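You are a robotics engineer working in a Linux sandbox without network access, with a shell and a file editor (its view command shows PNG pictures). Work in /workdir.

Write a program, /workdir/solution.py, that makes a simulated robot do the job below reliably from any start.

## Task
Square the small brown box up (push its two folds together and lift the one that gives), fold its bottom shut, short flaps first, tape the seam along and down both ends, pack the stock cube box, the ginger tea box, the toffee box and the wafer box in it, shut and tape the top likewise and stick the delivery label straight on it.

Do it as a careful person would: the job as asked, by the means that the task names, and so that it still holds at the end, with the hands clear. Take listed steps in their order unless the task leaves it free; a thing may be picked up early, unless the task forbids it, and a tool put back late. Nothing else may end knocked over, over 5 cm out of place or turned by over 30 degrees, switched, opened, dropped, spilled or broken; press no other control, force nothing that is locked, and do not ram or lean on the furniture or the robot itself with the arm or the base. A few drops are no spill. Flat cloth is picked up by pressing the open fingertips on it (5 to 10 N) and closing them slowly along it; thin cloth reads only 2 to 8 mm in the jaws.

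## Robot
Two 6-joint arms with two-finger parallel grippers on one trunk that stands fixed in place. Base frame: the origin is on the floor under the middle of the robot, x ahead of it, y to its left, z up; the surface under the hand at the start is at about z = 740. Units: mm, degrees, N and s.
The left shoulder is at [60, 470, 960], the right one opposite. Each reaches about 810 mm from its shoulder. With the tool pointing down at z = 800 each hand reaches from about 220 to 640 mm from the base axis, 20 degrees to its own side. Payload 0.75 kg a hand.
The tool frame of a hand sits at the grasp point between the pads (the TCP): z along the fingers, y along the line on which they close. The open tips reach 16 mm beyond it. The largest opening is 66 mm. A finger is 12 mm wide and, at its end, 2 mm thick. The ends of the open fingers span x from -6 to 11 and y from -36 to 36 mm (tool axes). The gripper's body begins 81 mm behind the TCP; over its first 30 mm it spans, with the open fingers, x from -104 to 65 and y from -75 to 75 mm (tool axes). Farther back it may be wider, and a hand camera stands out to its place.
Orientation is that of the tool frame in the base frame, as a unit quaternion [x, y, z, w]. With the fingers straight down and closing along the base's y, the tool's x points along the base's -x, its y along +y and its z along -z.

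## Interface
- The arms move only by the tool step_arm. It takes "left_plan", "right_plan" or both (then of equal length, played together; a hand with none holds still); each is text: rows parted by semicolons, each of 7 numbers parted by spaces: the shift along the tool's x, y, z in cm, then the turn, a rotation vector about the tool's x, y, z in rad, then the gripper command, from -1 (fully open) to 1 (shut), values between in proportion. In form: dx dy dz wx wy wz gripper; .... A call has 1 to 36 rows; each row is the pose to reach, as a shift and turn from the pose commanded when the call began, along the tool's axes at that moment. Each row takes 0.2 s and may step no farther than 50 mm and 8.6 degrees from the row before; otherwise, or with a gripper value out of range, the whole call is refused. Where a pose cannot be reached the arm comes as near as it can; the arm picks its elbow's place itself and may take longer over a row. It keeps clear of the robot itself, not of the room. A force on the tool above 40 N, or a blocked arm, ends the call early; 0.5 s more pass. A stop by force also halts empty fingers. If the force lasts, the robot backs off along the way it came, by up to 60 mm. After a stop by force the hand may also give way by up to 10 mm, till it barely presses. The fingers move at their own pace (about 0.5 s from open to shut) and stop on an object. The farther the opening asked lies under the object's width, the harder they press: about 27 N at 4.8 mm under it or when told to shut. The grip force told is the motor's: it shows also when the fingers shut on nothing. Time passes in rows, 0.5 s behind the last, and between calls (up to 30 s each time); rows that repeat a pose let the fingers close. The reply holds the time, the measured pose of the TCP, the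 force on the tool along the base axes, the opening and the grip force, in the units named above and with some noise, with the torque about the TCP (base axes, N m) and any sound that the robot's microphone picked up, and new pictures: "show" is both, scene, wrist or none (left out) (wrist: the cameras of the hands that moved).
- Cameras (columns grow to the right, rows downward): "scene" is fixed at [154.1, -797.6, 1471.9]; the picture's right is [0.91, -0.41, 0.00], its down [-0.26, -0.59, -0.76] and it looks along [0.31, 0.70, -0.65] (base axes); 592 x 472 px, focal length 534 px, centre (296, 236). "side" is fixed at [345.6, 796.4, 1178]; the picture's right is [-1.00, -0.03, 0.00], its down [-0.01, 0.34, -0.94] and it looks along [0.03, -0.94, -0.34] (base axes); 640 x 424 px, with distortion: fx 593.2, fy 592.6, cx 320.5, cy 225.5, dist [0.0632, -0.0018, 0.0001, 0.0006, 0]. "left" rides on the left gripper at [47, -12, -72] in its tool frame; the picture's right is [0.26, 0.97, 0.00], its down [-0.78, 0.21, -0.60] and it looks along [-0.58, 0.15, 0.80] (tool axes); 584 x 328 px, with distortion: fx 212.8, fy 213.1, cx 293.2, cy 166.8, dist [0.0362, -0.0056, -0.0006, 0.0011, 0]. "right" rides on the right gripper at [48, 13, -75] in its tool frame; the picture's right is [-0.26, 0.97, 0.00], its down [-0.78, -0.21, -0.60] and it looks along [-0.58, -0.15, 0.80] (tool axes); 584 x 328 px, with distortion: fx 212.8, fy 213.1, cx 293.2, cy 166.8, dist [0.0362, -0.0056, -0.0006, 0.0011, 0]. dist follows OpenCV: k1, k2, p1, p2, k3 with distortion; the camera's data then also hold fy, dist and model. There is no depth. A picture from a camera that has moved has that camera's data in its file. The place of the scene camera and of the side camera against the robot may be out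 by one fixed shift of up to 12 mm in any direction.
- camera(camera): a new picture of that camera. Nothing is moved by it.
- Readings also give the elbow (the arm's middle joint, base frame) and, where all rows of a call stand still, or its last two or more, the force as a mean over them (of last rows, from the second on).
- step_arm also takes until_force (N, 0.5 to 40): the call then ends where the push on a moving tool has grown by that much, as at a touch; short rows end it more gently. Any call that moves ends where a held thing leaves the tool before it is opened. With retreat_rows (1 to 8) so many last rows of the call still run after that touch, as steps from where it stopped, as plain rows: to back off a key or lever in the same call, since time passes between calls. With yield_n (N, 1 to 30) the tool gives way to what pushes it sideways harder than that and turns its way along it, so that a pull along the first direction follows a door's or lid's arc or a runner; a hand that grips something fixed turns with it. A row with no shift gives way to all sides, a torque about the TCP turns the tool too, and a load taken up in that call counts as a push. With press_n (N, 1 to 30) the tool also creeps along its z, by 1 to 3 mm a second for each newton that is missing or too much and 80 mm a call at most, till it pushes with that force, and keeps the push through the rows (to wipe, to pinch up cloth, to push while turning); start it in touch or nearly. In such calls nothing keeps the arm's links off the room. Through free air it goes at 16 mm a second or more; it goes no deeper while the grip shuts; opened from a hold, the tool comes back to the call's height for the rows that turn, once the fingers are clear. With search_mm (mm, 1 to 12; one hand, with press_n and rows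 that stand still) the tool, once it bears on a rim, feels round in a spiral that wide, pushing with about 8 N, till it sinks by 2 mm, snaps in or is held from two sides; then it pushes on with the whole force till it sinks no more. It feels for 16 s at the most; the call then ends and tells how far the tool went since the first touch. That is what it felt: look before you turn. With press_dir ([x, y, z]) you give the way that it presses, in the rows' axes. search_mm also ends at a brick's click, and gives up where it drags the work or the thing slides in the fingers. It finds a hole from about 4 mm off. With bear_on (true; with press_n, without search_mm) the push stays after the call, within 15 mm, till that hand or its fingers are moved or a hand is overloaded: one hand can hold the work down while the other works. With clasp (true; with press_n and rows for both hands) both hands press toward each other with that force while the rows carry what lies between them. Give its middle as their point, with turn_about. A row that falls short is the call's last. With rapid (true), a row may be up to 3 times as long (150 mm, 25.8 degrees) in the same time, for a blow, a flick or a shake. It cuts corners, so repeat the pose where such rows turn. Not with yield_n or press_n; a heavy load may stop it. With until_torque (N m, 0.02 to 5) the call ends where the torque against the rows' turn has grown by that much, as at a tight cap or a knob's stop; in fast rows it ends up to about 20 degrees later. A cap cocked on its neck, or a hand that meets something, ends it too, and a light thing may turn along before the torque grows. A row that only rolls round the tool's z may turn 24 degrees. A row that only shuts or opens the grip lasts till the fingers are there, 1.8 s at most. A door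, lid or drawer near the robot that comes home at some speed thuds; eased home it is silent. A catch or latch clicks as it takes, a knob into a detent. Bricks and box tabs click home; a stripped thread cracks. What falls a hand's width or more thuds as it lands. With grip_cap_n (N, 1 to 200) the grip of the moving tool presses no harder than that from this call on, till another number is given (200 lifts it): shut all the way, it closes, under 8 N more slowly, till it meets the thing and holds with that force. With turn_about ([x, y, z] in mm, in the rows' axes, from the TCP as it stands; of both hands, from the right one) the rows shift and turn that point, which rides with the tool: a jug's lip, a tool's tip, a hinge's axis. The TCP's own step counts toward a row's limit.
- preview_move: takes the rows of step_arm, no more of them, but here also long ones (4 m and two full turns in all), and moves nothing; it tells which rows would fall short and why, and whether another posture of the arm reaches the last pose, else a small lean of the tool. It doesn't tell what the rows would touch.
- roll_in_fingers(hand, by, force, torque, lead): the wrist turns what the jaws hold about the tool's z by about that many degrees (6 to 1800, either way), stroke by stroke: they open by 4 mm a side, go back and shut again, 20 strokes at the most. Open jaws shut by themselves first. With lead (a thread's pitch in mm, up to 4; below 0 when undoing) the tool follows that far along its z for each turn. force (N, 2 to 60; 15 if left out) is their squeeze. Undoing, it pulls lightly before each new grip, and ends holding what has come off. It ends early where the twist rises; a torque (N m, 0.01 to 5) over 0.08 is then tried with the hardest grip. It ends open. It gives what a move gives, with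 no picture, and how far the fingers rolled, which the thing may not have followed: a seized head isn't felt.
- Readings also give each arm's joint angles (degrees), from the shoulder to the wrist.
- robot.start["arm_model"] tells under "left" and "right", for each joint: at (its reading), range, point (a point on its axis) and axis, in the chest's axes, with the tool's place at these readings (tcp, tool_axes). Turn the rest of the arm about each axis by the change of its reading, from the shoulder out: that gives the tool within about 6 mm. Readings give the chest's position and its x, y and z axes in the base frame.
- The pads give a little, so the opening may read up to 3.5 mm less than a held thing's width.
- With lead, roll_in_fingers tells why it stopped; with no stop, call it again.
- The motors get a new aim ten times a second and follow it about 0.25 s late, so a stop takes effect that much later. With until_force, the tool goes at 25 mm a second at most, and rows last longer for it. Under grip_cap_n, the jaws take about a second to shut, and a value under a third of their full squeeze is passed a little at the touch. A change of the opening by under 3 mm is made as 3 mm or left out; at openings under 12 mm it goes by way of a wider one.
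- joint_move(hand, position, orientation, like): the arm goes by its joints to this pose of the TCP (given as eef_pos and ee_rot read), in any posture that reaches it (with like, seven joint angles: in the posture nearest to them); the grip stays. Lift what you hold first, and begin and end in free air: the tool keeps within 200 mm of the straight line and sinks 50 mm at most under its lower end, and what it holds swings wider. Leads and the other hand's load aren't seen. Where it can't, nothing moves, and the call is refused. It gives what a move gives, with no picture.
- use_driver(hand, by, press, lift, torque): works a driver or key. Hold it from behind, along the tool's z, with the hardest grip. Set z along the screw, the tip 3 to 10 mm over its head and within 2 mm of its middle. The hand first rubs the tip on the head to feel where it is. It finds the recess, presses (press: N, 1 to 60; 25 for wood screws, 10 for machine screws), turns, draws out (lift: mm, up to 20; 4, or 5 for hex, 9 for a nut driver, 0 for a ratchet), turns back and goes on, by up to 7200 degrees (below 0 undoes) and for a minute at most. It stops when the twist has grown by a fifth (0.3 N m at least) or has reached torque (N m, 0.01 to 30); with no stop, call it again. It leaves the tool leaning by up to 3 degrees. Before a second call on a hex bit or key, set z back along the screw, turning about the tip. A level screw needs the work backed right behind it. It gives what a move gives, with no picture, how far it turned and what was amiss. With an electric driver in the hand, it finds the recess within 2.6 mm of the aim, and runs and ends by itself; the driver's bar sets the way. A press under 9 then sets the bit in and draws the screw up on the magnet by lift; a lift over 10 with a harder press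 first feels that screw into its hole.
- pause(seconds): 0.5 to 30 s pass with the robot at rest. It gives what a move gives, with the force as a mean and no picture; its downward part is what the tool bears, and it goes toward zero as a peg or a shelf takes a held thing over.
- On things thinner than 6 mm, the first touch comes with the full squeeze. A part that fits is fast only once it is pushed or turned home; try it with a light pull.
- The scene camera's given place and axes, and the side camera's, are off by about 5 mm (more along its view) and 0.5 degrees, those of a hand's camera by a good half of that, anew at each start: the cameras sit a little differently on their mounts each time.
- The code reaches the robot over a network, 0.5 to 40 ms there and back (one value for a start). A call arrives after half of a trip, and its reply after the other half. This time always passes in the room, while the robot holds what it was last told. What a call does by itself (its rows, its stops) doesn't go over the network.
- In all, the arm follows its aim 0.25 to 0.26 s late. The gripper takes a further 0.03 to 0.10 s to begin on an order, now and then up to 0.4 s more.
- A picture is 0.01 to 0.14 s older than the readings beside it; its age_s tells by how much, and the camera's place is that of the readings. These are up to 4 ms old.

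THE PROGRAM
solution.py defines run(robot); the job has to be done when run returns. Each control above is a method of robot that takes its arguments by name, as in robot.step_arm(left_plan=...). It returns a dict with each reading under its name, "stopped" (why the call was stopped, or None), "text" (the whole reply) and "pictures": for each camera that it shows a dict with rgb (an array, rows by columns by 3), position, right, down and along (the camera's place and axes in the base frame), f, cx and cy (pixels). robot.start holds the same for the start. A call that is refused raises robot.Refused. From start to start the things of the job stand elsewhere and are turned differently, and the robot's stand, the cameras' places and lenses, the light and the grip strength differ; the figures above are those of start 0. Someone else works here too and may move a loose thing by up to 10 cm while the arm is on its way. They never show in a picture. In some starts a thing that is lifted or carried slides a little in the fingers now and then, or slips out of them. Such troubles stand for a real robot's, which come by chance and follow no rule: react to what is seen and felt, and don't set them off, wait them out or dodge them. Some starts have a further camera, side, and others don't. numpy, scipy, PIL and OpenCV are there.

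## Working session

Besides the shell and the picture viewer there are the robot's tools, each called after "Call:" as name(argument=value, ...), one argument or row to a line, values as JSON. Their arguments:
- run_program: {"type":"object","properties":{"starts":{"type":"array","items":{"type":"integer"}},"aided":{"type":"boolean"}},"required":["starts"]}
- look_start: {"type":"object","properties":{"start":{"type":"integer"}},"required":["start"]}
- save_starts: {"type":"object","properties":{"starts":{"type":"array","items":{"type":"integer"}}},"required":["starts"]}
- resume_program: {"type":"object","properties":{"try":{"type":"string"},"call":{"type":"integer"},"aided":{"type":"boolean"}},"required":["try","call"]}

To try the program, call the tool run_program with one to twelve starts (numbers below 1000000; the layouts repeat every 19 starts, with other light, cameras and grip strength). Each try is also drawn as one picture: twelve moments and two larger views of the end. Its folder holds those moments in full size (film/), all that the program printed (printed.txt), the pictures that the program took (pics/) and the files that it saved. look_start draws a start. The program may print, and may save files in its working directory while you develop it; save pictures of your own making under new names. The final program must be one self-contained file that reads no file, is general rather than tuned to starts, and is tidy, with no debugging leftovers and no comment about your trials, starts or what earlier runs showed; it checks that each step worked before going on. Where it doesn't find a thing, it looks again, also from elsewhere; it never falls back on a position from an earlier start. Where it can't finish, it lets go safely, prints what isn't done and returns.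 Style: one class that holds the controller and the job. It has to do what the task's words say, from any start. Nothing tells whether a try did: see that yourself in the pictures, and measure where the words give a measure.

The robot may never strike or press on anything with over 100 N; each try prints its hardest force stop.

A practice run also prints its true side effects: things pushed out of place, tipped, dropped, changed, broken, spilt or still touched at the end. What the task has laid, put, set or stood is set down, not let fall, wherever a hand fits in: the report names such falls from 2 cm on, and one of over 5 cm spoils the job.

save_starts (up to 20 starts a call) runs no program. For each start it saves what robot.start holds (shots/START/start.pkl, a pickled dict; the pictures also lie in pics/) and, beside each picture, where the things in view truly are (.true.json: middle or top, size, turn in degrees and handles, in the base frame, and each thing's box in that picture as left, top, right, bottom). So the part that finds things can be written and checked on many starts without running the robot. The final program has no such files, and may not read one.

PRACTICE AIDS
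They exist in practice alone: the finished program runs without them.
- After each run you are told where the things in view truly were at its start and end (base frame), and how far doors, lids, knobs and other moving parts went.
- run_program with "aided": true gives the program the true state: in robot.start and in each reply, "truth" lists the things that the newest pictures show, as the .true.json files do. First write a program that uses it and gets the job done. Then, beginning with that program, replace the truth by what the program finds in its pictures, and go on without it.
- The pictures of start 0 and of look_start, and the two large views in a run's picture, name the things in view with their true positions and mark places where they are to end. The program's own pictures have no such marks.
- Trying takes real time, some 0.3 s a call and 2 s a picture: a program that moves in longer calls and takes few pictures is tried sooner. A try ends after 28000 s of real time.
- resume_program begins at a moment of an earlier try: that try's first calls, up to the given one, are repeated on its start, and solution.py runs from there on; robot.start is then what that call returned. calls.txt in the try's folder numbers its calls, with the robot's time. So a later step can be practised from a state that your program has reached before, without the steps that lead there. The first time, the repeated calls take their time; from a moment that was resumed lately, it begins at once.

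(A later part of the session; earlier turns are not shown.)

Call:
run_program(
  starts=[58,59,60,62,64,65,67,68,70,73,74,75],
  aided=true,
)

```text
start 58: the program ran to its end; ended at 1327 s after 476 calls; force stops 0; side effects: none; picture: runs/081_start58/film.png
truly, at the start (base frame, mm): small brown box middle [368.0, -128.0, 742.0], turned -64.0 degrees; stock cube box middle [301.0, 81.0, 755.0], turned 11.0 degrees; small brown box inside top [327.0, -147.0, 818.0], turned -64.0 degrees; ginger tea box middle [289.0, 215.0, 760.0], turned 27.0 degrees; toffee box middle [429.0, 60.0, 756.0], turned 164.0 degrees; wafer box middle [425.0, 203.0, 759.0], turned 168.0 degrees; delivery label middle [573.0, 167.0, 815.0], turned -78.0 degrees; small brown box left wall middle [352.0, -96.0, 748.0], turned to 2.0 degrees (shut 90.0, open 0.0); small brown box left bottom flap middle [276.0, -133.0, 748.0], turned to 0.0 degrees (shut 90.0, open 0.0); small brown box front bottom flap middle [288.0, -166.0, 742.0], turned to 0.0 degrees (shut 90.0, open 0.0); small brown box left top flap middle [429.0, -60.0, 748.0], turned to 0.0 degrees (shut 90.0, open 0.0); small brown box front top flap middle [448.0, -90.0, 742.0], turned to 0.0 degrees (shut 90.0, open 0.0); small brown box back wall middle [432.0, -263.0, 751.0], turned to 178.0 degrees (shut 90.0, open 0.0); small brown box back bottom flap middle [352.0, -302.0, 751.0], turned to 0.0 degrees (shut 90.0, open 0.0); small brown box back top flap middle [513.0, -225.0, 751.0], turned to 0.0 degrees (shut 90.0, open 0.0); small brown box right wall middle [448.0, -295.0, 744.0], turned to 2.0 degrees (shut 90.0, open 0.0)
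truly, at the end (base frame, mm): small brown box middle [387.0, -53.0, 792.0], turned -34.0 degrees; stock cube box middle [323.0, -55.0, 762.0], turned 146.0 degrees; small brown box inside top [345.0, -117.0, 748.0], turned -34.0 degrees; ginger tea box middle [363.0, -180.0, 767.0], turned -32.0 degrees; toffee box middle [280.0, -124.0, 763.0], turned -34.0 degrees; wafer box middle [408.0, -112.0, 766.0], turned 146.0 degrees; delivery label middle [335.0, -110.0, 845.0], turned -127.0 degrees; red tape gun middle [448.0, -520.0, 769.0], turned 25.0 degrees; small brown box back top flap middle [324.0, -149.0, 843.0], turned to 90.2 degrees (shut 90.0, open 0.0); small brown box right top flap middle [406.0, -158.0, 839.0], turned to 89.9 degrees (shut 90.0, open 0.0); small brown box back wall middle [303.0, -181.0, 792.0], turned to 90.2 degrees (shut 90.0, open 0.0); small brown box right wall middle [438.0, -179.0, 792.0], turned to 89.8 degrees (shut 90.0, open 0.0); small brown box front top flap middle [366.0, -85.0, 843.0], turned to 90.3 degrees (shut 90.0, open 0.0); small brown box left top flap middle [284.0, -76.0, 839.0], turned to 89.9 degrees (shut 90.0, open 0.0)
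truly, parts that move: small brown box left wall turns from 90 (shut) to 0 (open) degrees: 2 at the start, 2 to 92.1 on the way, 89.8 at the end; small brown box left bottom flap turns from 90 (shut) to 0 (open) degrees: 0 at the start, 0 to 120.7 on the way, 89.7 at the end; small brown box front bottom flap turns from 90 (shut) to 0 (open) degrees: 0 at the start, -1 to 90.3 on the way, 90 at the end; small brown box left top flap turns from 90 (shut) to 0 (open) degrees: 0 at the start, 0 to 123.1 on the way, 89.9 at the end; small brown box front top flap turns from 90 (shut) to 0 (open) degrees: 0 at the start, -20.8 to 90.3 on the way, 90.3 at the end; small brown box back wall turns from 90 (shut) to 0 (open) degrees: 178 at the start, 87.9 to 178 on the way, 90.2 at the end; small brown box back bottom flap turns from 90 (shut) to 0 (open) degrees: 0 at the start, -10.6 to 90.3 on the way, 90 at the end; small brown box back top flap turns from 90 (shut) to 0 (open) degrees: 0 at the start, -25 to 90.3 on the way, 90.2 at the end
The label lies 12 mm and 3 degrees off its place.
The box is packed, taped and labelled.

start 59: the program ran to its end; ended at 1430 s after 531 calls; force stops 0; side effects: none; picture: runs/081_start59/film.png
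truly, at the start (base frame, mm): small brown box middle [386.0, -202.0, 742.0], turned -112.0 degrees; stock cube box middle [398.0, -23.0, 755.0], turned -160.0 degrees; small brown box inside top [344.0, -186.0, 818.0], turned -112.0 degrees; ginger tea box middle [384.0, 144.0, 760.0], turned -175.0 degrees; toffee box middle [347.0, 271.0, 756.0], turned 96.0 degrees; wafer box middle [610.0, -57.0, 759.0], turned -71.0 degrees; delivery label middle [572.0, 94.0, 815.0], turned -84.0 degrees; small brown box left wall middle [399.0, -170.0, 748.0], turned to 2.0 degrees (shut 90.0, open 0.0); small brown box left bottom flap middle [320.0, -138.0, 748.0], turned to 0.0 degrees (shut 90.0, open 0.0); small brown box front bottom flap middle [303.0, -169.0, 742.0], turned to 0.0 degrees (shut 90.0, open 0.0); small brown box left top flap middle [478.0, -201.0, 748.0], turned to 0.0 degrees (shut 90.0, open 0.0); small brown box front top flap middle [468.0, -235.0, 742.0], turned to 0.0 degrees (shut 90.0, open 0.0); small brown box back wall middle [330.0, -341.0, 751.0], turned to 178.0 degrees (shut 90.0, open 0.0); label feeder middle [598.0, 97.0, 777.0], turned -84.0 degrees; small brown box back bottom flap middle [247.0, -308.0, 751.0], turned to 0.0 degrees (shut 90.0, open 0.0); small brown box back top flap middle [412.0, -374.0, 751.0], turned to 0.0 degrees (shut 90.0, open 0.0)
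truly, at the end (base frame, mm): small brown box middle [395.0, -50.0, 792.0], turned -34.0 degrees; stock cube box middle [333.0, -50.0, 762.0], turned -35.0 degrees; small brown box inside top [351.0, -113.0, 748.0], turned -34.0 degrees; ginger tea box middle [422.0, -105.0, 767.0], turned 142.0 degrees; toffee box middle [290.0, -119.0, 763.0], turned 144.0 degrees; wafer box middle [375.0, -177.0, 766.0], turned -36.0 degrees; delivery label middle [354.0, -109.0, 845.0], turned -125.0 degrees; red tape gun middle [403.0, -595.0, 769.0], turned 3.0 degrees; small brown box back top flap middle [330.0, -145.0, 843.0], turned to 90.2 degrees (shut 90.0, open 0.0); small brown box back wall middle [308.0, -176.0, 792.0], turned to 90.1 degrees (shut 90.0, open 0.0); small brown box right top flap middle [412.0, -155.0, 839.0], turned to 90.0 degrees (shut 90.0, open 0.0); small brown box right wall middle [444.0, -176.0, 792.0], turned to 89.9 degrees (shut 90.0, open 0.0)
truly, parts that move: small brown box left wall turns from 90 (shut) to 0 (open) degrees: 2 at the start, 2 to 89.9 on the way, 89.9 at the end; small brown box left bottom flap turns from 90 (shut) to 0 (open) degrees: 0 at the start, 0 to 124.2 on the way, 89.7 at the end; small brown box front bottom flap turns from 90 (shut) to 0 (open) degrees: 0 at the start, -1.4 to 90.3 on the way, 90 at the end; small brown box left top flap turns from 90 (shut) to 0 (open) degrees: 0 at the start, 0 to 116.6 on the way, 90 at the end; small brown box front top flap turns from 90 (shut) to 0 (open) degrees: 0 at the start, -22.5 to 90.3 on the way, 90.3 at the end; small brown box back wall turns from 90 (shut) to 0 (open) degrees: 178 at the start, 90.1 to 178 on the way, 90.1 at the end; small brown box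 back bottom flap turns from 90 (shut) to 0 (open) degrees: 0 at the start, -11.5 to 90.3 on the way, 90 at the end; small brown box back top flap turns from 90 (shut) to 0 (open) degrees: 0 at the start, -25.6 to 90.3 on the way, 90.2 at the end
The label lies 3 mm and 1 degrees off its place.
The box is packed, taped and labelled.

start 60: the program ran to its end; ended at 650 s after 242 calls; force stops 1, the hardest at 45 N; side effects: none; picture: runs/081_start60/film.png
truly, at the start (base frame, mm): small brown box middle [356.0, -117.0, 742.0], turned -97.0 degrees; stock cube box middle [529.0, 57.0, 755.0], turned 93.0 degrees; small brown box inside top [312.0, -111.0, 818.0], turned -97.0 degrees; ginger tea box middle [285.0, 196.0, 760.0], turned 4.0 degrees; toffee box middle [396.0, 128.0, 756.0], turned -12.0 degrees; wafer box middle [391.0, 269.0, 759.0], turned -67.0 degrees; delivery label middle [520.0, 202.0, 815.0], turned -76.0 degrees; label feeder middle [545.0, 208.0, 777.0], turned -76.0 degrees; small brown box left bottom flap middle [277.0, -71.0, 748.0], turned to 0.0 degrees (shut 90.0, open 0.0); small brown box front bottom flap middle [268.0, -106.0, 742.0], turned to 0.0 degrees (shut 90.0, open 0.0); small brown box left wall middle [361.0, -82.0, 748.0], turned to 2.0 degrees (shut 90.0, open 0.0); small brown box left top flap middle [445.0, -93.0, 748.0], turned to 0.0 degrees (shut 90.0, open 0.0); small brown box back bottom flap middle [249.0, -254.0, 751.0], turned to 0.0 degrees (shut 90.0, open 0.0); small brown box front top flap middle [444.0, -129.0, 742.0], turned to 0.0 degrees (shut 90.0, open 0.0); small brown box back wall middle [337.0, -266.0, 751.0], turned to 178.0 degrees (shut 90.0, open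 0.0); small brown box right bottom flap middle [248.0, -290.0, 744.0], turned to -0.0 degrees (shut 90.0, open 0.0)
truly, at the end (base frame, mm): small brown box middle [389.0, -21.0, 866.0], turned 143.0 degrees; stock cube box middle [529.0, 57.0, 755.0], turned 93.0 degrees; small brown box inside top [343.0, -82.0, 911.0], turned 143.0 degrees; ginger tea box middle [285.0, 196.0, 760.0], turned 4.0 degrees; toffee box middle [396.0, 128.0, 756.0], turned -12.0 degrees; wafer box middle [391.0, 269.0, 759.0], turned -67.0 degrees; delivery label middle [520.0, 202.0, 815.0], turned -76.0 degrees; red tape gun middle [404.0, -290.0, 769.0], turned -120.0 degrees; small brown box back bottom flap middle [310.0, -116.0, 940.0], turned to 53.0 degrees (shut 90.0, open 0.0); small brown box back wall middle [292.0, -140.0, 866.0], turned to 92.4 degrees (shut 90.0, open 0.0); small brown box left bottom flap middle [400.0, -123.0, 914.0], turned to 88.7 degrees (shut 90.0, open 0.0); small brown box left wall middle [430.0, -147.0, 866.0], turned to 87.6 degrees (shut 90.0, open 0.0); small brown box front bottom flap middle [370.0, -45.0, 940.0], turned to 53.0 degrees (shut 90.0, open 0.0); small brown box back top flap middle [292.0, -140.0, 778.0], turned to 0.5 degrees (shut 90.0, open 0.0)
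truly, parts that move: small brown box left bottom flap turns from 90 (shut) to 0 (open) degrees: 0 at the start, 0 to 122.8 on the way, 88.7 at the end; small brown box front bottom flap turns from 90 (shut) to 0 (open) degrees: 0 at the start, -1.5 to 90.3 on the way, 53 at the end; small brown box left wall turns from 90 (shut) to 0 (open) degrees: 2 at the start, 2 to 91.5 on the way, 87.6 at the end; small brown box left top flap turns from 90 (shut) to 0 (open) degrees: 0 at the start, 0 to 0.4 on the way, 0.4 at the end; small brown box back bottom flap turns from 90 (shut) to 0 (open) degrees: 0 at the start, -10.1 to 90.3 on the way, 53 at the end; small brown box front top flap turns from 90 (shut) to 0 (open) degrees: 0 at the start, -0.8 to 3.3 on the way, 2.1 at the end; small brown box back wall turns from 90 (shut) to 0 (open) degrees: 178 at the start, 88.5 to 178 on the way, 92.4 at the end; small brown box right bottom flap turns from 90 (shut) to 0 (open) degrees: -0 at the start, -0 to 120.8 on the way, 88.7 at the end
Could not shut and tape its bottom: a move was stopped in row 11 (right hand): the held thing left the tool; the commanded pose is now the measured one.
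Could not shut and tape its bottom: the right hand cannot get at its work.
Could not shut and tape its bottom: the right hand cannot get at its work.
Could not shut and tape its bottom: a move was stopped in row 8 (left hand): the force on the tool passed its limit at 45 N (the readings are from after the stop) (hand on the other arm); the commanded pose is now the measured one.
Could not shut and tape its bottom: the right hand cannot get at its work.
Not done: shut and tape its bottom, turn it over, pack 1 of the goods, pack 2 of the goods, pack 3 of the goods, pack 4 of the goods, shut and tape the top, stick the label on, clear the hands.

start 62: the program ran to its end; ended at 1438 s after 520 calls; force stops 0; side effects: none; picture: runs/081_start62/film.png
truly, at the start (base frame, mm): small brown box middle [322.0, -156.0, 742.0], turned -75.0 degrees; stock cube box middle [264.0, 54.0, 755.0], turned -14.0 degrees; small brown box inside top [279.0, -168.0, 818.0], turned -75.0 degrees; ginger tea box middle [252.0, 188.0, 760.0], turned -7.0 degrees; toffee box middle [401.0, 119.0, 756.0], turned 4.0 degrees; wafer box middle [391.0, 267.0, 759.0], turned -93.0 degrees; delivery label middle [526.0, 86.0, 815.0], turned -72.0 degrees; small brown box left wall middle [313.0, -122.0, 748.0], turned to 2.0 degrees (shut 90.0, open 0.0); small brown box front top flap middle [408.0, -132.0, 742.0], turned to 0.0 degrees (shut 90.0, open 0.0); small brown box left top flap middle [395.0, -100.0, 748.0], turned to 0.0 degrees (shut 90.0, open 0.0); small brown box back wall middle [361.0, -300.0, 751.0], turned to 178.0 degrees (shut 90.0, open 0.0); small brown box back top flap middle [447.0, -277.0, 751.0], turned to 0.0 degrees (shut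 90.0, open 0.0); small brown box front bottom flap middle [236.0, -179.0, 742.0], turned to 0.0 degrees (shut 90.0, open 0.0); small brown box left bottom flap middle [231.0, -144.0, 748.0], turned to 0.0 degrees (shut 90.0, open 0.0); small brown box right wall middle [371.0, -334.0, 744.0], turned to 2.0 degrees (shut 90.0, open 0.0); small brown box right top flap middle [453.0, -312.0, 744.0], turned to -0.0 degrees (shut 90.0, open 0.0)
truly, at the end (base frame, mm): small brown box middle [394.0, -64.0, 792.0], turned -33.0 degrees; stock cube box middle [330.0, -65.0, 762.0], turned 146.0 degrees; small brown box inside top [352.0, -128.0, 748.0], turned -33.0 degrees; ginger tea box middle [418.0, -118.0, 767.0], turned -39.0 degrees; toffee box middle [291.0, -137.0, 763.0], turned 146.0 degrees; wafer box middle [372.0, -189.0, 766.0], turned -34.0 degrees; delivery label middle [352.0, -127.0, 845.0], turned -124.0 degrees; red tape gun middle [372.0, -546.0, 769.0], turned -1.0 degrees; small brown box back top flap middle [331.0, -160.0, 843.0], turned to 90.2 degrees (shut 90.0, open 0.0); small brown box back wall middle [310.0, -192.0, 792.0], turned to 90.2 degrees (shut 90.0, open 0.0); small brown box right top flap middle [413.0, -168.0, 839.0], turned to 89.9 degrees (shut 90.0, open 0.0); small brown box right wall middle [445.0, -190.0, 792.0], turned to 89.8 degrees (shut 90.0, open 0.0); small brown box front top flap middle [373.0, -95.0, 843.0], turned to 90.2 degrees (shut 90.0, open 0.0); small brown box left top flap middle [290.0, -87.0, 839.0], turned to 89.9 degrees (shut 90.0, open 0.0)
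truly, parts that move: small brown box left wall turns from 90 (shut) to 0 (open) degrees: 2 at the start, 2 to 91.5 on the way, 89.8 at the end; small brown box front top flap turns from 90 (shut) to 0 (open) degrees: 0 at the start, -21.8 to 90.3 on the way, 90.2 at the end; small brown box left top flap turns from 90 (shut) to 0 (open) degrees: 0 at the start, 0 to 115.3 on the way, 89.9 at the end; small brown box back wall turns from 90 (shut) to 0 (open) degrees: 178 at the start, 88.6 to 178 on the way, 90.2 at the end; small brown box back top flap turns from 90 (shut) to 0 (open) degrees: 0 at the start, -25 to 90.3 on the way, 90.2 at the end; small brown box front bottom flap turns from 90 (shut) to 0 (open) degrees: 0 at the start, -1.4 to 90.3 on the way, 90 at the end; small brown box left bottom flap turns from 90 (shut) to 0 (open) degrees: 0 at the start, 0 to 124.9 on the way, 89.7 at the end; small brown box right wall turns from 90 (shut) to 0 (open) degrees: 2 at the start, 2 to 91.4 on the way, 89.8 at the end
Could not shut and tape the top: the long flap has jammed on a short one.
The label lies 0 mm and 1 degrees off its place.
The box is packed, taped and labelled.

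start 64: the program ran to its end; ended at 1543 s after 560 calls; force stops 0; side effects: none; picture: runs/081_start64/film.png
truly, at the start (base frame, mm): small brown box middle [319.0, -153.0, 742.0], turned -80.0 degrees; stock cube box middle [330.0, 60.0, 755.0], turned -93.0 degrees; small brown box inside top [275.0, -161.0, 818.0], turned -80.0 degrees; ginger tea box middle [304.0, 259.0, 760.0], turned 74.0 degrees; toffee box middle [448.0, 64.0, 756.0], turned -40.0 degrees; wafer box middle [456.0, 219.0, 759.0], turned 21.0 degrees; delivery label middle [598.0, 136.0, 815.0], turned -113.0 degrees; small brown box front top flap middle [407.0, -137.0, 742.0], turned to 0.0 degrees (shut 90.0, open 0.0); small brown box left wall middle [313.0, -118.0, 748.0], turned to 2.0 degrees (shut 90.0, open 0.0); small brown box left top flap middle [397.0, -103.0, 748.0], turned to 0.0 degrees (shut 90.0, open 0.0); small brown box back wall middle [346.0, -300.0, 751.0], turned to 178.0 degrees (shut 90.0, open 0.0); small brown box back top flap middle [433.0, -285.0, 751.0], turned to 0.0 degrees (shut 90.0, open 0.0); small brown box front bottom flap middle [232.0, -169.0, 742.0], turned to 0.0 degrees (shut 90.0, open 0.0); small brown box right top flap middle [436.0, -320.0, 744.0], turned to -0.0 degrees (shut 90.0, open 0.0); small brown box left bottom flap middle [229.0, -133.0, 748.0], turned to 0.0 degrees (shut 90.0, open 0.0); small brown box back bottom flap middle [258.0, -316.0, 751.0], turned to 0.0 degrees (shut 90.0, open 0.0)
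truly, at the end (base frame, mm): small brown box middle [402.0, -66.0, 792.0], turned -32.0 degrees; stock cube box middle [338.0, -70.0, 762.0], turned -32.0 degrees; small brown box inside top [361.0, -131.0, 748.0], turned -32.0 degrees; ginger tea box middle [381.0, -196.0, 767.0], turned -30.0 degrees; toffee box middle [298.0, -142.0, 763.0], turned 148.0 degrees; wafer box middle [421.0, -123.0, 766.0], turned -31.0 degrees; delivery label middle [350.0, -123.0, 845.0], turned -124.0 degrees; small brown box back top flap middle [341.0, -164.0, 843.0], turned to 90.3 degrees (shut 90.0, open 0.0); small brown box back wall middle [320.0, -197.0, 792.0], turned to 90.1 degrees (shut 90.0, open 0.0); red tape gun middle [515.0, -480.0, 769.0], turned 20.0 degrees; small brown box right top flap middle [423.0, -170.0, 839.0], turned to 90.0 degrees (shut 90.0, open 0.0); small brown box right wall middle [456.0, -191.0, 792.0], turned to 89.9 degrees (shut 90.0, open 0.0); small brown box left top flap middle [298.0, -92.0, 839.0], turned to 90.0 degrees (shut 90.0, open 0.0); small brown box front top flap middle [381.0, -98.0, 843.0], turned to 90.3 degrees (shut 90.0, open 0.0)
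truly, parts that move: small brown box front top flap turns from 90 (shut) to 0 (open) degrees: 0 at the start, -19.8 to 90.3 on the way, 90.3 at the end; small brown box left wall turns from 90 (shut) to 0 (open) degrees: 2 at the start, 2 to 95.3 on the way, 89.9 at the end; small brown box left top flap turns from 90 (shut) to 0 (open) degrees: 0 at the start, 0 to 121.8 on the way, 90 at the end; small brown box back wall turns from 90 (shut) to 0 (open) degrees: 178 at the start, 84.7 to 178 on the way, 90.1 at the end; small brown box back top flap turns from 90 (shut) to 0 (open) degrees: 0 at the start, -26.2 to 90.3 on the way, 90.3 at the end; small brown box front bottom flap turns from 90 (shut) to 0 (open) degrees: 0 at the start, -4.8 to 90.3 on the way, 90 at the end; small brown box right top flap turns from 90 (shut) to 0 (open) degrees: -0 at the start, -0 to 122.9 on the way, 90 at the end; small brown box left bottom flap turns from 90 (shut) to 0 (open) degrees: 0 at the start, 0 to 126.9 on the way, 89.7 at the end
Could not shut and tape its bottom: the short flaps do not stay folded.
The label lies 13 mm and 2 degrees off its place.
The box is packed, taped and labelled.

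start 65: the program ran to its end; ended at 1452 s after 525 calls; force stops 0; side effects: none; picture: runs/081_start65/film.png
truly, at the start (base frame, mm): small brown box middle [414.0, -150.0, 742.0], turned -74.0 degrees; stock cube box middle [296.0, 34.0, 755.0], turned 15.0 degrees; small brown box inside top [371.0, -163.0, 818.0], turned -74.0 degrees; ginger tea box middle [241.0, 159.0, 760.0], turned -3.0 degrees; toffee box middle [415.0, 35.0, 756.0], turned -84.0 degrees; wafer box middle [404.0, 218.0, 759.0], turned 154.0 degrees; delivery label middle [540.0, 58.0, 815.0], turned -55.0 degrees; small brown box front bottom flap middle [328.0, -175.0, 742.0], turned to 0.0 degrees (shut 90.0, open 0.0); small brown box left bottom flap middle [322.0, -140.0, 748.0], turned to 0.0 degrees (shut 90.0, open 0.0); small brown box back bottom flap middle [371.0, -319.0, 751.0], turned to 0.0 degrees (shut 90.0, open 0.0); small brown box left wall middle [404.0, -116.0, 748.0], turned to 2.0 degrees (shut 90.0, open 0.0); small brown box back wall middle [456.0, -294.0, 751.0], turned to 178.0 degrees (shut 90.0, open 0.0); label feeder middle [561.0, 73.0, 777.0], turned -55.0 degrees; small brown box right bottom flap middle [384.0, -352.0, 744.0], turned to -0.0 degrees (shut 90.0, open 0.0); small brown box right wall middle [466.0, -328.0, 744.0], turned to 2.0 degrees (shut 90.0, open 0.0); small brown box left top flap middle [485.0, -93.0, 748.0], turned to 0.0 degrees (shut 90.0, open 0.0)
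truly, at the end (base frame, mm): small brown box middle [305.0, -144.0, 792.0], turned -1.0 degrees; stock cube box middle [253.0, -181.0, 762.0], turned 178.0 degrees; small brown box inside top [304.0, -221.0, 748.0], turned -1.0 degrees; ginger tea box middle [361.0, -266.0, 767.0], turned 3.0 degrees; toffee box middle [254.0, -261.0, 763.0], turned -2.0 degrees; wafer box middle [358.0, -183.0, 766.0], turned 180.0 degrees; delivery label middle [303.0, -209.0, 845.0], turned -88.0 degrees; small brown box back top flap middle [304.0, -260.0, 843.0], turned to 90.2 degrees (shut 90.0, open 0.0); small brown box back wall middle [303.0, -298.0, 792.0], turned to 90.3 degrees (shut 90.0, open 0.0); small brown box left top flap middle [231.0, -220.0, 839.0], turned to 89.9 degrees (shut 90.0, open 0.0); small brown box right top flap middle [378.0, -222.0, 839.0], turned to 89.9 degrees (shut 90.0, open 0.0); small brown box front top flap middle [305.0, -182.0, 843.0], turned to 90.2 degrees (shut 90.0, open 0.0); red tape gun middle [489.0, -499.0, 769.0], turned -36.0 degrees; small brown box left wall middle [192.0, -219.0, 792.0], turned to 89.7 degrees (shut 90.0, open 0.0); small brown box right wall middle [416.0, -223.0, 792.0], turned to 89.7 degrees (shut 90.0, open 0.0); small brown box back bottom flap middle [304.0, -260.0, 742.0], turned to 90.0 degrees (shut 90.0, open 0.0)
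truly, parts that move: small brown box front bottom flap turns from 90 (shut) to 0 (open) degrees: 0 at the start, -1.1 to 90.3 on the way, 90 at the end; small brown box left bottom flap turns from 90 (shut) to 0 (open) degrees: 0 at the start, 0 to 120.9 on the way, 89.7 at the end; small brown box back bottom flap turns from 90 (shut) to 0 (open) degrees: 0 at the start, -10.7 to 90.3 on the way, 90 at the end; small brown box left wall turns from 90 (shut) to 0 (open) degrees: 2 at the start, 2 to 90.7 on the way, 89.7 at the end; small brown box back wall turns from 90 (shut) to 0 (open) degrees: 178 at the start, 89.3 to 178 on the way, 90.3 at the end; small brown box right bottom flap turns from 90 (shut) to 0 (open) degrees: -0 at the start, -0 to 123.5 on the way, 89.7 at the end; small brown box right wall turns from 90 (shut) to 0 (open) degrees: 2 at the start, 2 to 90.7 on the way, 89.7 at the end; small brown box left top flap turns from 90 (shut) to 0 (open) degrees: 0 at the start, 0 to 122.1 on the way, 89.9 at the end
Could not shut and tape the top: a move was stopped in row 6 (right hand): the held thing left the tool; the commanded pose is now the measured one.
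The label lies 2 mm and 2 degrees off its place.
The box is packed, taped and labelled.

start 67: the program ran to its end; ended at 1376 s after 501 calls; force stops 0; side effects: none; picture: runs/081_start67/film.png
truly, at the start (base frame, mm): small brown box middle [375.0, -153.0, 742.0], turned -73.0 degrees; stock cube box middle [352.0, 87.0, 755.0], turned -107.0 degrees; small brown box inside top [332.0, -166.0, 818.0], turned -73.0 degrees; ginger tea box middle [336.0, 238.0, 760.0], turned -14.0 degrees; toffee box middle [447.0, 103.0, 756.0], turned 51.0 degrees; wafer box middle [561.0, -25.0, 759.0], turned -152.0 degrees; delivery label middle [570.0, 118.0, 815.0], turned -63.0 degrees; small brown box back wall middle [418.0, -297.0, 751.0], turned to 178.0 degrees (shut 90.0, open 0.0); small brown box left wall middle [365.0, -120.0, 748.0], turned to 2.0 degrees (shut 90.0, open 0.0); small brown box back top flap middle [503.0, -272.0, 751.0], turned to 0.0 degrees (shut 90.0, open 0.0); small brown box front top flap middle [460.0, -128.0, 742.0], turned to 0.0 degrees (shut 90.0, open 0.0); small brown box left top flap middle [446.0, -95.0, 748.0], turned to 0.0 degrees (shut 90.0, open 0.0); small brown box right wall middle [428.0, -331.0, 744.0], turned to 2.0 degrees (shut 90.0, open 0.0); small brown box back bottom flap middle [333.0, -322.0, 751.0], turned to 0.0 degrees (shut 90.0, open 0.0); small brown box front bottom flap middle [290.0, -179.0, 742.0], turned to 0.0 degrees (shut 90.0, open 0.0); small brown box left bottom flap middle [283.0, -144.0, 748.0], turned to 0.0 degrees (shut 90.0, open 0.0)
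truly, at the end (base frame, mm): small brown box middle [398.0, -58.0, 792.0], turned -34.0 degrees; stock cube box middle [338.0, -58.0, 762.0], turned -35.0 degrees; small brown box inside top [356.0, -122.0, 748.0], turned -34.0 degrees; ginger tea box middle [419.0, -110.0, 767.0], turned -35.0 degrees; toffee box middle [293.0, -130.0, 763.0], turned 146.0 degrees; wafer box middle [377.0, -183.0, 766.0], turned 144.0 degrees; delivery label middle [356.0, -119.0, 845.0], turned -121.0 degrees; red tape gun middle [428.0, -501.0, 769.0], turned 2.0 degrees; small brown box back top flap middle [334.0, -155.0, 843.0], turned to 90.2 degrees (shut 90.0, open 0.0); small brown box back wall middle [313.0, -186.0, 792.0], turned to 90.3 degrees (shut 90.0, open 0.0); small brown box right top flap middle [417.0, -164.0, 839.0], turned to 89.9 degrees (shut 90.0, open 0.0); small brown box right wall middle [449.0, -185.0, 792.0], turned to 89.7 degrees (shut 90.0, open 0.0); small brown box front top flap middle [377.0, -90.0, 843.0], turned to 90.2 degrees (shut 90.0, open 0.0); small brown box left top flap middle [295.0, -81.0, 839.0], turned to 89.9 degrees (shut 90.0, open 0.0)
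truly, parts that move: small brown box back wall turns from 90 (shut) to 0 (open) degrees: 178 at the start, 89 to 178 on the way, 90.3 at the end; small brown box left wall turns from 90 (shut) to 0 (open) degrees: 2 at the start, 2 to 91 on the way, 89.7 at the end; small brown box back top flap turns from 90 (shut) to 0 (open) degrees: 0 at the start, -25.1 to 90.3 on the way, 90.2 at the end; small brown box front top flap turns from 90 (shut) to 0 (open) degrees: 0 at the start, -21.1 to 90.3 on the way, 90.2 at the end; small brown box left top flap turns from 90 (shut) to 0 (open) degrees: 0 at the start, 0 to 120 on the way, 89.9 at the end; small brown box right wall turns from 90 (shut) to 0 (open) degrees: 2 at the start, 2 to 91 on the way, 89.7 at the end; small brown box back bottom flap turns from 90 (shut) to 0 (open) degrees: 0 at the start, -10 to 90.3 on the way, 90 at the end; small brown box front bottom flap turns from 90 (shut) to 0 (open) degrees: 0 at the start, -1.2 to 90.3 on the way, 90 at the end
Could not stick the label on: the label is not to be seen.
The label lies 4 mm and 3 degrees off its place.
The box is packed, taped and labelled.

start 68: the program ran to its end; ended at 786 s after 298 calls; force stops 0; side effects: none; picture: runs/081_start68/film.png
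truly, at the start (base frame, mm): small brown box middle [399.0, -94.0, 742.0], turned -107.0 degrees; stock cube box middle [231.0, 85.0, 755.0], turned 1.0 degrees; small brown box inside top [356.0, -81.0, 818.0], turned -107.0 degrees; ginger tea box middle [359.0, 99.0, 760.0], turned 164.0 degrees; toffee box middle [330.0, 294.0, 756.0], turned -62.0 degrees; wafer box middle [295.0, 193.0, 759.0], turned -5.0 degrees; delivery label middle [482.0, 155.0, 815.0], turned -61.0 degrees; small brown box back bottom flap middle [270.0, -211.0, 751.0], turned to 0.0 degrees (shut 90.0, open 0.0); small brown box front bottom flap middle [314.0, -68.0, 742.0], turned to 0.0 degrees (shut 90.0, open 0.0); small brown box back wall middle [355.0, -237.0, 751.0], turned to 178.0 degrees (shut 90.0, open 0.0); small brown box left bottom flap middle [328.0, -36.0, 748.0], turned to 0.0 degrees (shut 90.0, open 0.0); small brown box left wall middle [409.0, -61.0, 748.0], turned to 2.0 degrees (shut 90.0, open 0.0); small brown box right bottom flap middle [263.0, -246.0, 744.0], turned to -0.0 degrees (shut 90.0, open 0.0); small brown box right wall middle [344.0, -271.0, 744.0], turned to 2.0 degrees (shut 90.0, open 0.0); small brown box back top flap middle [440.0, -264.0, 751.0], turned to 0.0 degrees (shut 90.0, open 0.0); small brown box front top flap middle [484.0, -121.0, 742.0], turned to 0.0 degrees (shut 90.0, open 0.0)
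truly, at the end (base frame, mm): small brown box middle [378.0, -111.0, 821.0], turned -8.0 degrees; stock cube box middle [231.0, 85.0, 755.0], turned 1.0 degrees; small brown box inside top [380.0, -189.0, 778.0], turned -8.0 degrees; ginger tea box middle [447.0, 285.0, 760.0], turned -164.0 degrees; toffee box middle [330.0, 294.0, 756.0], turned -62.0 degrees; wafer box middle [295.0, 193.0, 759.0], turned -5.0 degrees; delivery label middle [482.0, 155.0, 815.0], turned -61.0 degrees; small brown box back top flap middle [331.0, -259.0, 906.0], turned to 0.8 degrees (shut 90.0, open 0.0); small brown box right top flap middle [449.0, -199.0, 934.0], turned to 0.0 degrees (shut 90.0, open 0.0); small brown box back wall middle [356.0, -264.0, 821.0], turned to 90.1 degrees (shut 90.0, open 0.0); small brown box left top flap middle [238.0, -169.0, 871.0], turned to 1.4 degrees (shut 90.0, open 0.0); small brown box right wall middle [473.0, -203.0, 852.0], turned to 89.9 degrees (shut 90.0, open 0.0); small brown box front top flap middle [353.0, -107.0, 906.0], turned to -0.5 degrees (shut 90.0, open 0.0); small brown box back bottom flap middle [376.0, -228.0, 772.0], turned to 90.2 degrees (shut 90.0, open 0.0); small brown box left wall middle [261.0, -172.0, 789.0], turned to 89.9 degrees (shut 90.0, open 0.0); small brown box right bottom flap middle [450.0, -200.0, 797.0], turned to 89.9 degrees (shut 90.0, open 0.0)
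truly, parts that move: small brown box back bottom flap turns from 90 (shut) to 0 (open) degrees: 0 at the start, -10.9 to 90.3 on the way, 90.2 at the end; small brown box front bottom flap turns from 90 (shut) to 0 (open) degrees: 0 at the start, -1.4 to 90.3 on the way, 90.2 at the end; small brown box back wall turns from 90 (shut) to 0 (open) degrees: 178 at the start, 87.5 to 178 on the way, 90.1 at the end; small brown box left bottom flap turns from 90 (shut) to 0 (open) degrees: 0 at the start, 0 to 121.8 on the way, 89.9 at the end; small brown box left wall turns from 90 (shut) to 0 (open) degrees: 2 at the start, 2 to 92.5 on the way, 89.9 at the end; small brown box right bottom flap turns from 90 (shut) to 0 (open) degrees: -0 at the start, -0 to 124.5 on the way, 89.9 at the end; small brown box right wall turns from 90 (shut) to 0 (open) degrees: 2 at the start, 2 to 92.5 on the way, 89.9 at the end; small brown box back top flap turns from 90 (shut) to 0 (open) degrees: 0 at the start, -0.9 to 3.3 on the way, 0.8 at the end
Could not shut and tape its bottom: a move was stopped in row 5 (right hand): the held thing left the tool; the commanded pose is now the measured one.
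Could not pack 1 of the goods: the box is not to be seen.
Could not pack 1 of the goods: the box is not to be seen.
Could not pack 1 of the goods: the box is not to be seen.
Could not pack 1 of the goods: the box is not to be seen.
Could not pack 1 of the goods: the box is not to be seen.
Not done: pack 1 of the goods, pack 2 of the goods, pack 3 of the goods, pack 4 of the goods, shut and tape the top, stick the label on, clear the hands.

start 70: the program ran to its end; ended at 1450 s after 531 calls; force stops 0; side effects: none; picture: runs/081_start70/film.png
truly, at the start (base frame, mm): small brown box middle [414.0, -236.0, 742.0], turned -106.0 degrees; stock cube box middle [299.0, -31.0, 755.0], turned -13.0 degrees; small brown box inside top [371.0, -224.0, 818.0], turned -106.0 degrees; ginger tea box middle [273.0, 90.0, 760.0], turned 53.0 degrees; toffee box middle [449.0, -19.0, 756.0], turned 66.0 degrees; wafer box middle [518.0, 146.0, 759.0], turned -11.0 degrees; delivery label middle [596.0, 19.0, 815.0], turned -91.0 degrees; small brown box back wall middle [372.0, -380.0, 751.0], turned to 178.0 degrees (shut 90.0, open 0.0); small brown box back bottom flap middle [287.0, -355.0, 751.0], turned to 0.0 degrees (shut 90.0, open 0.0); small brown box right wall middle [362.0, -414.0, 744.0], turned to 2.0 degrees (shut 90.0, open 0.0); small brown box right bottom flap middle [281.0, -390.0, 744.0], turned to -0.0 degrees (shut 90.0, open 0.0); small brown box back top flap middle [457.0, -405.0, 751.0], turned to 0.0 degrees (shut 90.0, open 0.0); small brown box front bottom flap middle [328.0, -211.0, 742.0], turned to 0.0 degrees (shut 90.0, open 0.0); small brown box right top flap middle [444.0, -437.0, 744.0], turned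 to -0.0 degrees (shut 90.0, open 0.0); small brown box left wall middle [424.0, -202.0, 748.0], turned to 2.0 degrees (shut 90.0, open 0.0); small brown box left bottom flap middle [342.0, -179.0, 748.0], turned to 0.0 degrees (shut 90.0, open 0.0)
truly, at the end (base frame, mm): small brown box middle [379.0, -57.0, 792.0], turned -31.0 degrees; stock cube box middle [322.0, -57.0, 762.0], turned 150.0 degrees; small brown box inside top [339.0, -123.0, 748.0], turned -31.0 degrees; ginger tea box middle [406.0, -108.0, 767.0], turned -33.0 degrees; toffee box middle [280.0, -129.0, 763.0], turned 151.0 degrees; wafer box middle [366.0, -179.0, 766.0], turned -32.0 degrees; delivery label middle [337.0, -126.0, 845.0], turned -122.0 degrees; small brown box back top flap middle [320.0, -156.0, 843.0], turned to 90.2 degrees (shut 90.0, open 0.0); red tape gun middle [395.0, -664.0, 769.0], turned 20.0 degrees; small brown box back wall middle [300.0, -189.0, 792.0], turned to 90.3 degrees (shut 90.0, open 0.0); small brown box right top flap middle [402.0, -161.0, 839.0], turned to 89.9 degrees (shut 90.0, open 0.0); small brown box right wall middle [435.0, -181.0, 792.0], turned to 89.7 degrees (shut 90.0, open 0.0); small brown box front top flap middle [359.0, -90.0, 843.0], turned to 90.2 degrees (shut 90.0, open 0.0); small brown box left top flap middle [276.0, -85.0, 839.0], turned to 89.9 degrees (shut 90.0, open 0.0)
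truly, parts that move: small brown box back wall turns from 90 (shut) to 0 (open) degrees: 178 at the start, 90.2 to 178 on the way, 90.3 at the end; small brown box back bottom flap turns from 90 (shut) to 0 (open) degrees: 0 at the start, -9.6 to 90.3 on the way, 90 at the end; small brown box right wall turns from 90 (shut) to 0 (open) degrees: 2 at the start, 2 to 89.8 on the way, 89.7 at the end; small brown box right bottom flap turns from 90 (shut) to 0 (open) degrees: -0 at the start, -0 to 121.2 on the way, 89.9 at the end; small brown box back top flap turns from 90 (shut) to 0 (open) degrees: 0 at the start, -26.8 to 90.3 on the way, 90.2 at the end; small brown box front bottom flap turns from 90 (shut) to 0 (open) degrees: 0 at the start, -1.5 to 90.3 on the way, 90 at the end; small brown box right top flap turns from 90 (shut) to 0 (open) degrees: -0 at the start, -0 to 125.6 on the way, 89.9 at the end; small brown box left wall turns from 90 (shut) to 0 (open) degrees: 2 at the start, 2 to 89.8 on the way, 89.7 at the end
Could not turn it over: the right arm could not follow.
The label lies 4 mm and 1 degrees off its place.
The box is packed, taped and labelled.

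start 73: the program ran to its end; ended at 1527 s after 561 calls; force stops 0; side effects: none; picture: runs/081_start73/film.png
truly, at the start (base frame, mm): small brown box middle [385.0, -172.0, 742.0], turned -81.0 degrees; stock cube box middle [573.0, -48.0, 755.0], turned -34.0 degrees; small brown box inside top [341.0, -179.0, 818.0], turned -81.0 degrees; ginger tea box middle [416.0, 97.0, 760.0], turned -3.0 degrees; toffee box middle [485.0, 173.0, 756.0], turned -11.0 degrees; wafer box middle [441.0, 8.0, 759.0], turned 174.0 degrees; delivery label middle [642.0, 94.0, 815.0], turned -89.0 degrees; small brown box left wall middle [379.0, -137.0, 748.0], turned to 2.0 degrees (shut 90.0, open 0.0); small brown box left bottom flap middle [295.0, -151.0, 748.0], turned to 0.0 degrees (shut 90.0, open 0.0); small brown box front bottom flap middle [297.0, -186.0, 742.0], turned to 0.0 degrees (shut 90.0, open 0.0); small brown box back wall middle [408.0, -320.0, 751.0], turned to 178.0 degrees (shut 90.0, open 0.0); small brown box left top flap middle [463.0, -124.0, 748.0], turned to 0.0 degrees (shut 90.0, open 0.0); small brown box front top flap middle [472.0, -158.0, 742.0], turned to 0.0 degrees (shut 90.0, open 0.0); small brown box back bottom flap middle [321.0, -334.0, 751.0], turned to 0.0 degrees (shut 90.0, open 0.0); small brown box back top flap middle [496.0, -306.0, 751.0], turned to 0.0 degrees (shut 90.0, open 0.0); small brown box right wall middle [414.0, -355.0, 744.0], turned to 2.0 degrees (shut 90.0, open 0.0)
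truly, at the end (base frame, mm): small brown box middle [437.0, -50.0, 792.0], turned -34.0 degrees; stock cube box middle [375.0, -49.0, 762.0], turned 147.0 degrees; small brown box inside top [394.0, -114.0, 748.0], turned -34.0 degrees; ginger tea box middle [413.0, -182.0, 767.0], turned 148.0 degrees; toffee box middle [332.0, -117.0, 763.0], turned -34.0 degrees; wafer box middle [460.0, -111.0, 766.0], turned -33.0 degrees; delivery label middle [409.0, -95.0, 845.0], turned -122.0 degrees; small brown box back top flap middle [372.0, -146.0, 843.0], turned to 90.2 degrees (shut 90.0, open 0.0); small brown box back wall middle [351.0, -178.0, 792.0], turned to 90.2 degrees (shut 90.0, open 0.0); small brown box right top flap middle [455.0, -155.0, 839.0], turned to 90.0 degrees (shut 90.0, open 0.0); small brown box right wall middle [487.0, -177.0, 792.0], turned to 89.8 degrees (shut 90.0, open 0.0)
truly, parts that move: small brown box left wall turns from 90 (shut) to 0 (open) degrees: 2 at the start, 2 to 89.9 on the way, 89.8 at the end; small brown box left bottom flap turns from 90 (shut) to 0 (open) degrees: 0 at the start, 0 to 126.3 on the way, 89.7 at the end; small brown box front bottom flap turns from 90 (shut) to 0 (open) degrees: 0 at the start, -1.5 to 90.3 on the way, 90 at the end; small brown box back wall turns from 90 (shut) to 0 (open) degrees: 178 at the start, 90.1 to 178 on the way, 90.2 at the end; small brown box left top flap turns from 90 (shut) to 0 (open) degrees: 0 at the start, 0 to 121 on the way, 90 at the end; small brown box front top flap turns from 90 (shut) to 0 (open) degrees: 0 at the start, -22.6 to 90.3 on the way, 90.3 at the end; small brown box back bottom flap turns from 90 (shut) to 0 (open) degrees: 0 at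 the start, -10.8 to 90.3 on the way, 90 at the end; small brown box back top flap turns from 90 (shut) to 0 (open) degrees: 0 at the start, -24.8 to 90.3 on the way, 90.2 at the end
Could not stick the label on: the label is not to be seen.
The label lies 1 mm and 1 degrees off its place.
The box is packed, taped and labelled.

start 74: the program ran to its end; ended at 1416 s after 530 calls; force stops 0; side effects: none; picture: runs/081_start74/film.png
truly, at the start (base frame, mm): small brown box middle [460.0, -143.0, 742.0], turned -124.0 degrees; stock cube box middle [283.0, -21.0, 755.0], turned 27.0 degrees; small brown box inside top [423.0, -118.0, 818.0], turned -124.0 degrees; ginger tea box middle [271.0, 144.0, 760.0], turned -119.0 degrees; toffee box middle [459.0, 93.0, 756.0], turned 177.0 degrees; wafer box middle [428.0, 205.0, 759.0], turned 154.0 degrees; delivery label middle [566.0, 138.0, 815.0], turned -107.0 degrees; small brown box back bottom flap middle [303.0, -217.0, 751.0], turned to 0.0 degrees (shut 90.0, open 0.0); small brown box right bottom flap middle [287.0, -249.0, 744.0], turned to -0.0 degrees (shut 90.0, open 0.0); small brown box back wall middle [377.0, -267.0, 751.0], turned to 178.0 degrees (shut 90.0, open 0.0); small brown box front bottom flap middle [387.0, -93.0, 742.0], turned to 0.0 degrees (shut 90.0, open 0.0); small brown box left bottom flap middle [410.0, -66.0, 748.0], turned to 0.0 degrees (shut 90.0, open 0.0); small brown box right wall middle [357.0, -296.0, 744.0], turned to 2.0 degrees (shut 90.0, open 0.0); small brown box left wall middle [480.0, -113.0, 748.0], turned to 2.0 degrees (shut 90.0, open 0.0); small brown box back top flap middle [451.0, -317.0, 751.0], turned to 0.0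 degrees (shut 90.0, open 0.0); small brown box right top flap middle [428.0, -344.0, 744.0], turned to -0.0 degrees (shut 90.0, open 0.0)
truly, at the end (base frame, mm): small brown box middle [388.0, -45.0, 792.0], turned -34.0 degrees; stock cube box middle [326.0, -47.0, 762.0], turned 147.0 degrees; small brown box inside top [345.0, -109.0, 748.0], turned -34.0 degrees; ginger tea box middle [411.0, -99.0, 767.0], turned 143.0 degrees; toffee box middle [280.0, -116.0, 763.0], turned -34.0 degrees; wafer box middle [364.0, -170.0, 766.0], turned -34.0 degrees; delivery label middle [345.0, -109.0, 845.0], turned -125.0 degrees; red tape gun middle [497.0, -492.0, 769.0], turned 25.0 degrees; small brown box back top flap middle [324.0, -142.0, 843.0], turned to 90.2 degrees (shut 90.0, open 0.0); small brown box back wall middle [303.0, -173.0, 792.0], turned to 90.2 degrees (shut 90.0, open 0.0); small brown box front top flap middle [367.0, -77.0, 843.0], turned to 90.2 degrees (shut 90.0, open 0.0)
truly, parts that move: small brown box back bottom flap turns from 90 (shut) to 0 (open) degrees: 0 at the start, -10.4 to 90.3 on the way, 90 at the end; small brown box right bottom flap turns from 90 (shut) to 0 (open) degrees: -0 at the start, -0 to 120.4 on the way, 89.7 at the end; small brown box back wall turns from 90 (shut) to 0 (open) degrees: 178 at the start, 85.4 to 178 on the way, 90.2 at the end; small brown box front bottom flap turns from 90 (shut) to 0 (open) degrees: 0 at the start, -1.3 to 90.3 on the way, 90 at the end; small brown box left bottom flap turns from 90 (shut) to 0 (open) degrees: 0 at the start, 0 to 121.2 on the way, 89.7 at the end; small brown box right wall turns from 90 (shut) to 0 (open) degrees: 2 at the start, 2 to 94.6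 on the way, 89.8 at the end; small brown box left wall turns from 90 (shut) to 0 (open) degrees: 2 at the start, 2 to 94.6 on the way, 89.8 at the end; small brown box back top flap turns from 90 (shut) to 0 (open) degrees: 0 at the start, -24.9 to 90.3 on the way, 90.2 at the end
The label lies 4 mm and 1 degrees off its place.
The box is packed, taped and labelled.

start 75: the program ran to its end; ended at 1288 s after 469 calls; force stops 0; side effects: none; picture: runs/081_start75/film.png
truly, at the start (base frame, mm): small brown box middle [397.0, -169.0, 742.0], turned -91.0 degrees; stock cube box middle [330.0, 8.0, 755.0], turned -89.0 degrees; small brown box inside top [353.0, -168.0, 818.0], turned -91.0 degrees; ginger tea box middle [351.0, 223.0, 760.0], turned -37.0 degrees; toffee box middle [477.0, 22.0, 756.0], turned 29.0 degrees; wafer box middle [470.0, 142.0, 759.0], turned 71.0 degrees; delivery label middle [614.0, 124.0, 815.0], turned -114.0 degrees; small brown box back wall middle [394.0, -319.0, 751.0], turned to 178.0 degrees (shut 90.0, open 0.0); small brown box back bottom flap middle [305.0, -317.0, 751.0], turned to 0.0 degrees (shut 90.0, open 0.0); small brown box left wall middle [398.0, -134.0, 748.0], turned to 2.0 degrees (shut 90.0, open 0.0); small brown box right wall middle [394.0, -355.0, 744.0], turned to 2.0 degrees (shut 90.0, open 0.0); small brown box front bottom flap middle [309.0, -167.0, 742.0], turned to 0.0 degrees (shut 90.0, open 0.0); small brown box back top flap middle [483.0, -321.0, 751.0], turned to 0.0 degrees (shut 90.0, open 0.0); small brown box left bottom flap middle [313.0, -132.0, 748.0], turned to 0.0 degrees (shut 90.0, open 0.0); small brown box right bottom flap middle [309.0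, -353.0, 744.0], turned to -0.0 degrees (shut 90.0, open 0.0); small brown box front top flap middle [486.0, -171.0, 742.0], turned to 0.0 degrees (shut 90.0, open 0.0)
truly, at the end (base frame, mm): small brown box middle [402.0, -53.0, 792.0], turned -35.0 degrees; stock cube box middle [340.0, -55.0, 762.0], turned -36.0 degrees; small brown box inside top [358.0, -116.0, 748.0], turned -35.0 degrees; ginger tea box middle [376.0, -184.0, 767.0], turned -30.0 degrees; toffee box middle [296.0, -121.0, 763.0], turned 146.0 degrees; wafer box middle [416.0, -113.0, 766.0], turned -35.0 degrees; delivery label middle [360.0, -115.0, 845.0], turned -124.0 degrees; red tape gun middle [462.0, -559.0, 769.0], turned 30.0 degrees; small brown box back top flap middle [337.0, -149.0, 843.0], turned to 90.2 degrees (shut 90.0, open 0.0); small brown box back wall middle [315.0, -180.0, 792.0], turned to 90.5 degrees (shut 90.0, open 0.0); small brown box right top flap middle [419.0, -159.0, 839.0], turned to 90.0 degrees (shut 90.0, open 0.0); small brown box right wall middle [450.0, -181.0, 792.0], turned to 89.5 degrees (shut 90.0, open 0.0); small brown box front top flap middle [380.0, -85.0, 843.0], turned to 90.3 degrees (shut 90.0, open 0.0)
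truly, parts that move: small brown box back wall turns from 90 (shut) to 0 (open) degrees: 178 at the start, 86.7 to 178 on the way, 90.5 at the end; small brown box back bottom flap turns from 90 (shut) to 0 (open) degrees: 0 at the start, -11.1 to 90.3 on the way, 90 at the end; small brown box left wall turns from 90 (shut) to 0 (open) degrees: 2 at the start, 2 to 93.3 on the way, 89.5 at the end; small brown box right wall turns from 90 (shut) to 0 (open) degrees: 2 at the start, 2 to 93.3 on the way, 89.5 at the end; small brown box front bottom flap turns from 90 (shut) to 0 (open) degrees: 0 at the start, -1.4 to 90.3 on the way, 90 at the end; small brown box back top flap turns from 90 (shut) to 0 (open) degrees: 0 at the start, -25.4 to 90.3 on the way, 90.2 at the end; small brown box left bottom flap turns from 90 (shut) to 0 (open) degrees: 0 at the start, 0 to 121.2 on the way, 89.7 at the end; small brown box right bottom flap turns from 90 (shut) to 0 (open) degrees: -0 at the start, -0 to 123.2 on the way, 89.7 at the end
The label lies 1 mm and 0 degrees off its place.
The box is packed, taped and labelled.
```

```bash
cd /workdir; ./lg 081_start60 140 245 'travel.*\| *$|fit |HUE|settle' | sed -E 's/ e\[[^]]*\]//g' | cut -c1-150 | awk 'NR>8' | head -70
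```

```text
160 seal/shut:1813 R [331 -205 1028] F[1 0 -2] small [379 -49 866] y146 t90
SAW inverted [341 -103 -34 0 90 91 90 91] error [6 9 0]
SAW tape gun [396 -281 256] error [-8 9 16]
TROUBLE 168 shut and tape its bottom RuntimeError('the right hand cannot get at its work') ['seal:1973', 'tape:1914', 'take_gun:1871', 'find_gun:1865'
MARK T169 call 169
170 let_go:2069 L [322 -49 1004] F[2 -3 -2] bbf 52 fbf 52 lbf 87 rbf 87 small [380 -46 866] y144 t90
171 let_go/jaws:2065 R [375 -678 1041] F[-2 2 -1] w65.8 g0
SAW inverted [343 -94 -37 -3 90 91 87 91] error [8 14 -1]
TAPED 1 False
184 shut/fold:1749 R [328 -200 1005] F[0 0 2]
185 shut/fold:1750 R [369 -149 936] F[0 1 5] bbf 90 lbf 90 rbf 90 small [383 -41 866] y145 t90
187 seal/shut:1812 L [330 -74 933] F[1 -2 19] fbf 90 ftf 3
188 seal/shut:1813 R [333 -197 1029] F[1 1 -3] small [382 -43 866] y145 t90
SAW inverted [344 -97 -34 0 90 91 90 92] error [6 9 1]
SAW tape gun [410 -284 240] error [6 6 0]
TROUBLE 194 shut and tape its bottom RuntimeError('the right hand cannot get at its work') ['seal:1973', 'tape:1914', 'take_gun:1871', 'find_gun:1865'
MARK T195 call 195
196 let_go:2069 L [330 -34 1004] F[0 0 -2] bbf 52 fbf 52 lbf 88 rbf 88 small [382 -36 866] y144 t90
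197 let_go/jaws:2065 R [340 -298 978] F[4 3 0] g0
SAW inverted [353 -98 -36 11 90 89 90 92] error [17 -1 0]
TAPED 1 False
209 shut/fold:1749 R [322 -193 1003] F[1 1 2]
210 shut/fold:1750 R [362 -136 932] F[1 2 5] bbf 90 lbf 90 rbf 90 small [384 -31 866] y144 t90
211 reach/travel:1010 L [379 -50 1032] F[-3 26 7] w65.5 small [389 -39 867] y144 t90
212 seal/shut:1812 L [381 -53 1030] F[-4 4 2] btf 4 small [391 -45 871] y144 t90
> 212 stopped in row 8 (left hand): the force on the tool passed its limit at 45 N (the readings are from after the stop) (hand on the other arm)
213 shut/anchor:970 L [381 -53 1031] F[0 2 3]
214 shut/anchor:970 R [369 -148 933] F[2 -10 5] small [391 -43 870] y144 t90
TROUBLE 214 shut and tape its bottom RuntimeError('a move was stopped in row 8 (left hand): the force on the tool passed its limit at 45 N (the readin
MARK T215 call 215
216 let_go:2069 L [378 -12 1101] F[-1 0 -2] btf 1 lw 88 small [390 -39 866] y144 t90
217 let_go:2069 R [334 -134 1013] F[1 -1 -2] bbf 53 small [385 -29 866] y144 t90
SAW inverted [343 -80 -35 3 90 54 90 90] error [6 9 1]
TAPED 1 False
229 shut/fold:1749 R [321 -179 1003] F[0 0 0]
230 shut/fold:1750 R [361 -125 933] F[0 4 5] bbf 90 btf -1 small [388 -24 866] y144 t90
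232 seal/shut:1812 L [337 -63 933] F[1 -1 18] fbf 90
233 seal/shut:1813 R [325 -176 1025] F[2 2 -2]
SAW inverted [347 -77 -35 2 90 91 90 91] error [7 9 0]
SAW tape gun [411 -282 241] error [7 8 1]
TROUBLE 237 shut and tape its bottom RuntimeError('the right hand cannot get at its work') ['seal:1973', 'tape:1914', 'take_gun:1871', 'find_gun:1865'
MARK T238 call 238
239 let_go:2069 L [334 -23 1001] F[-1 0 -3] bbf 53 fbf 53 small [389 -21 866] y143 t90
240 let_go/jaws:2065 R [384 -340 947] F[-3 0 -1] w65.8 g0
MARK 4 call 242
```

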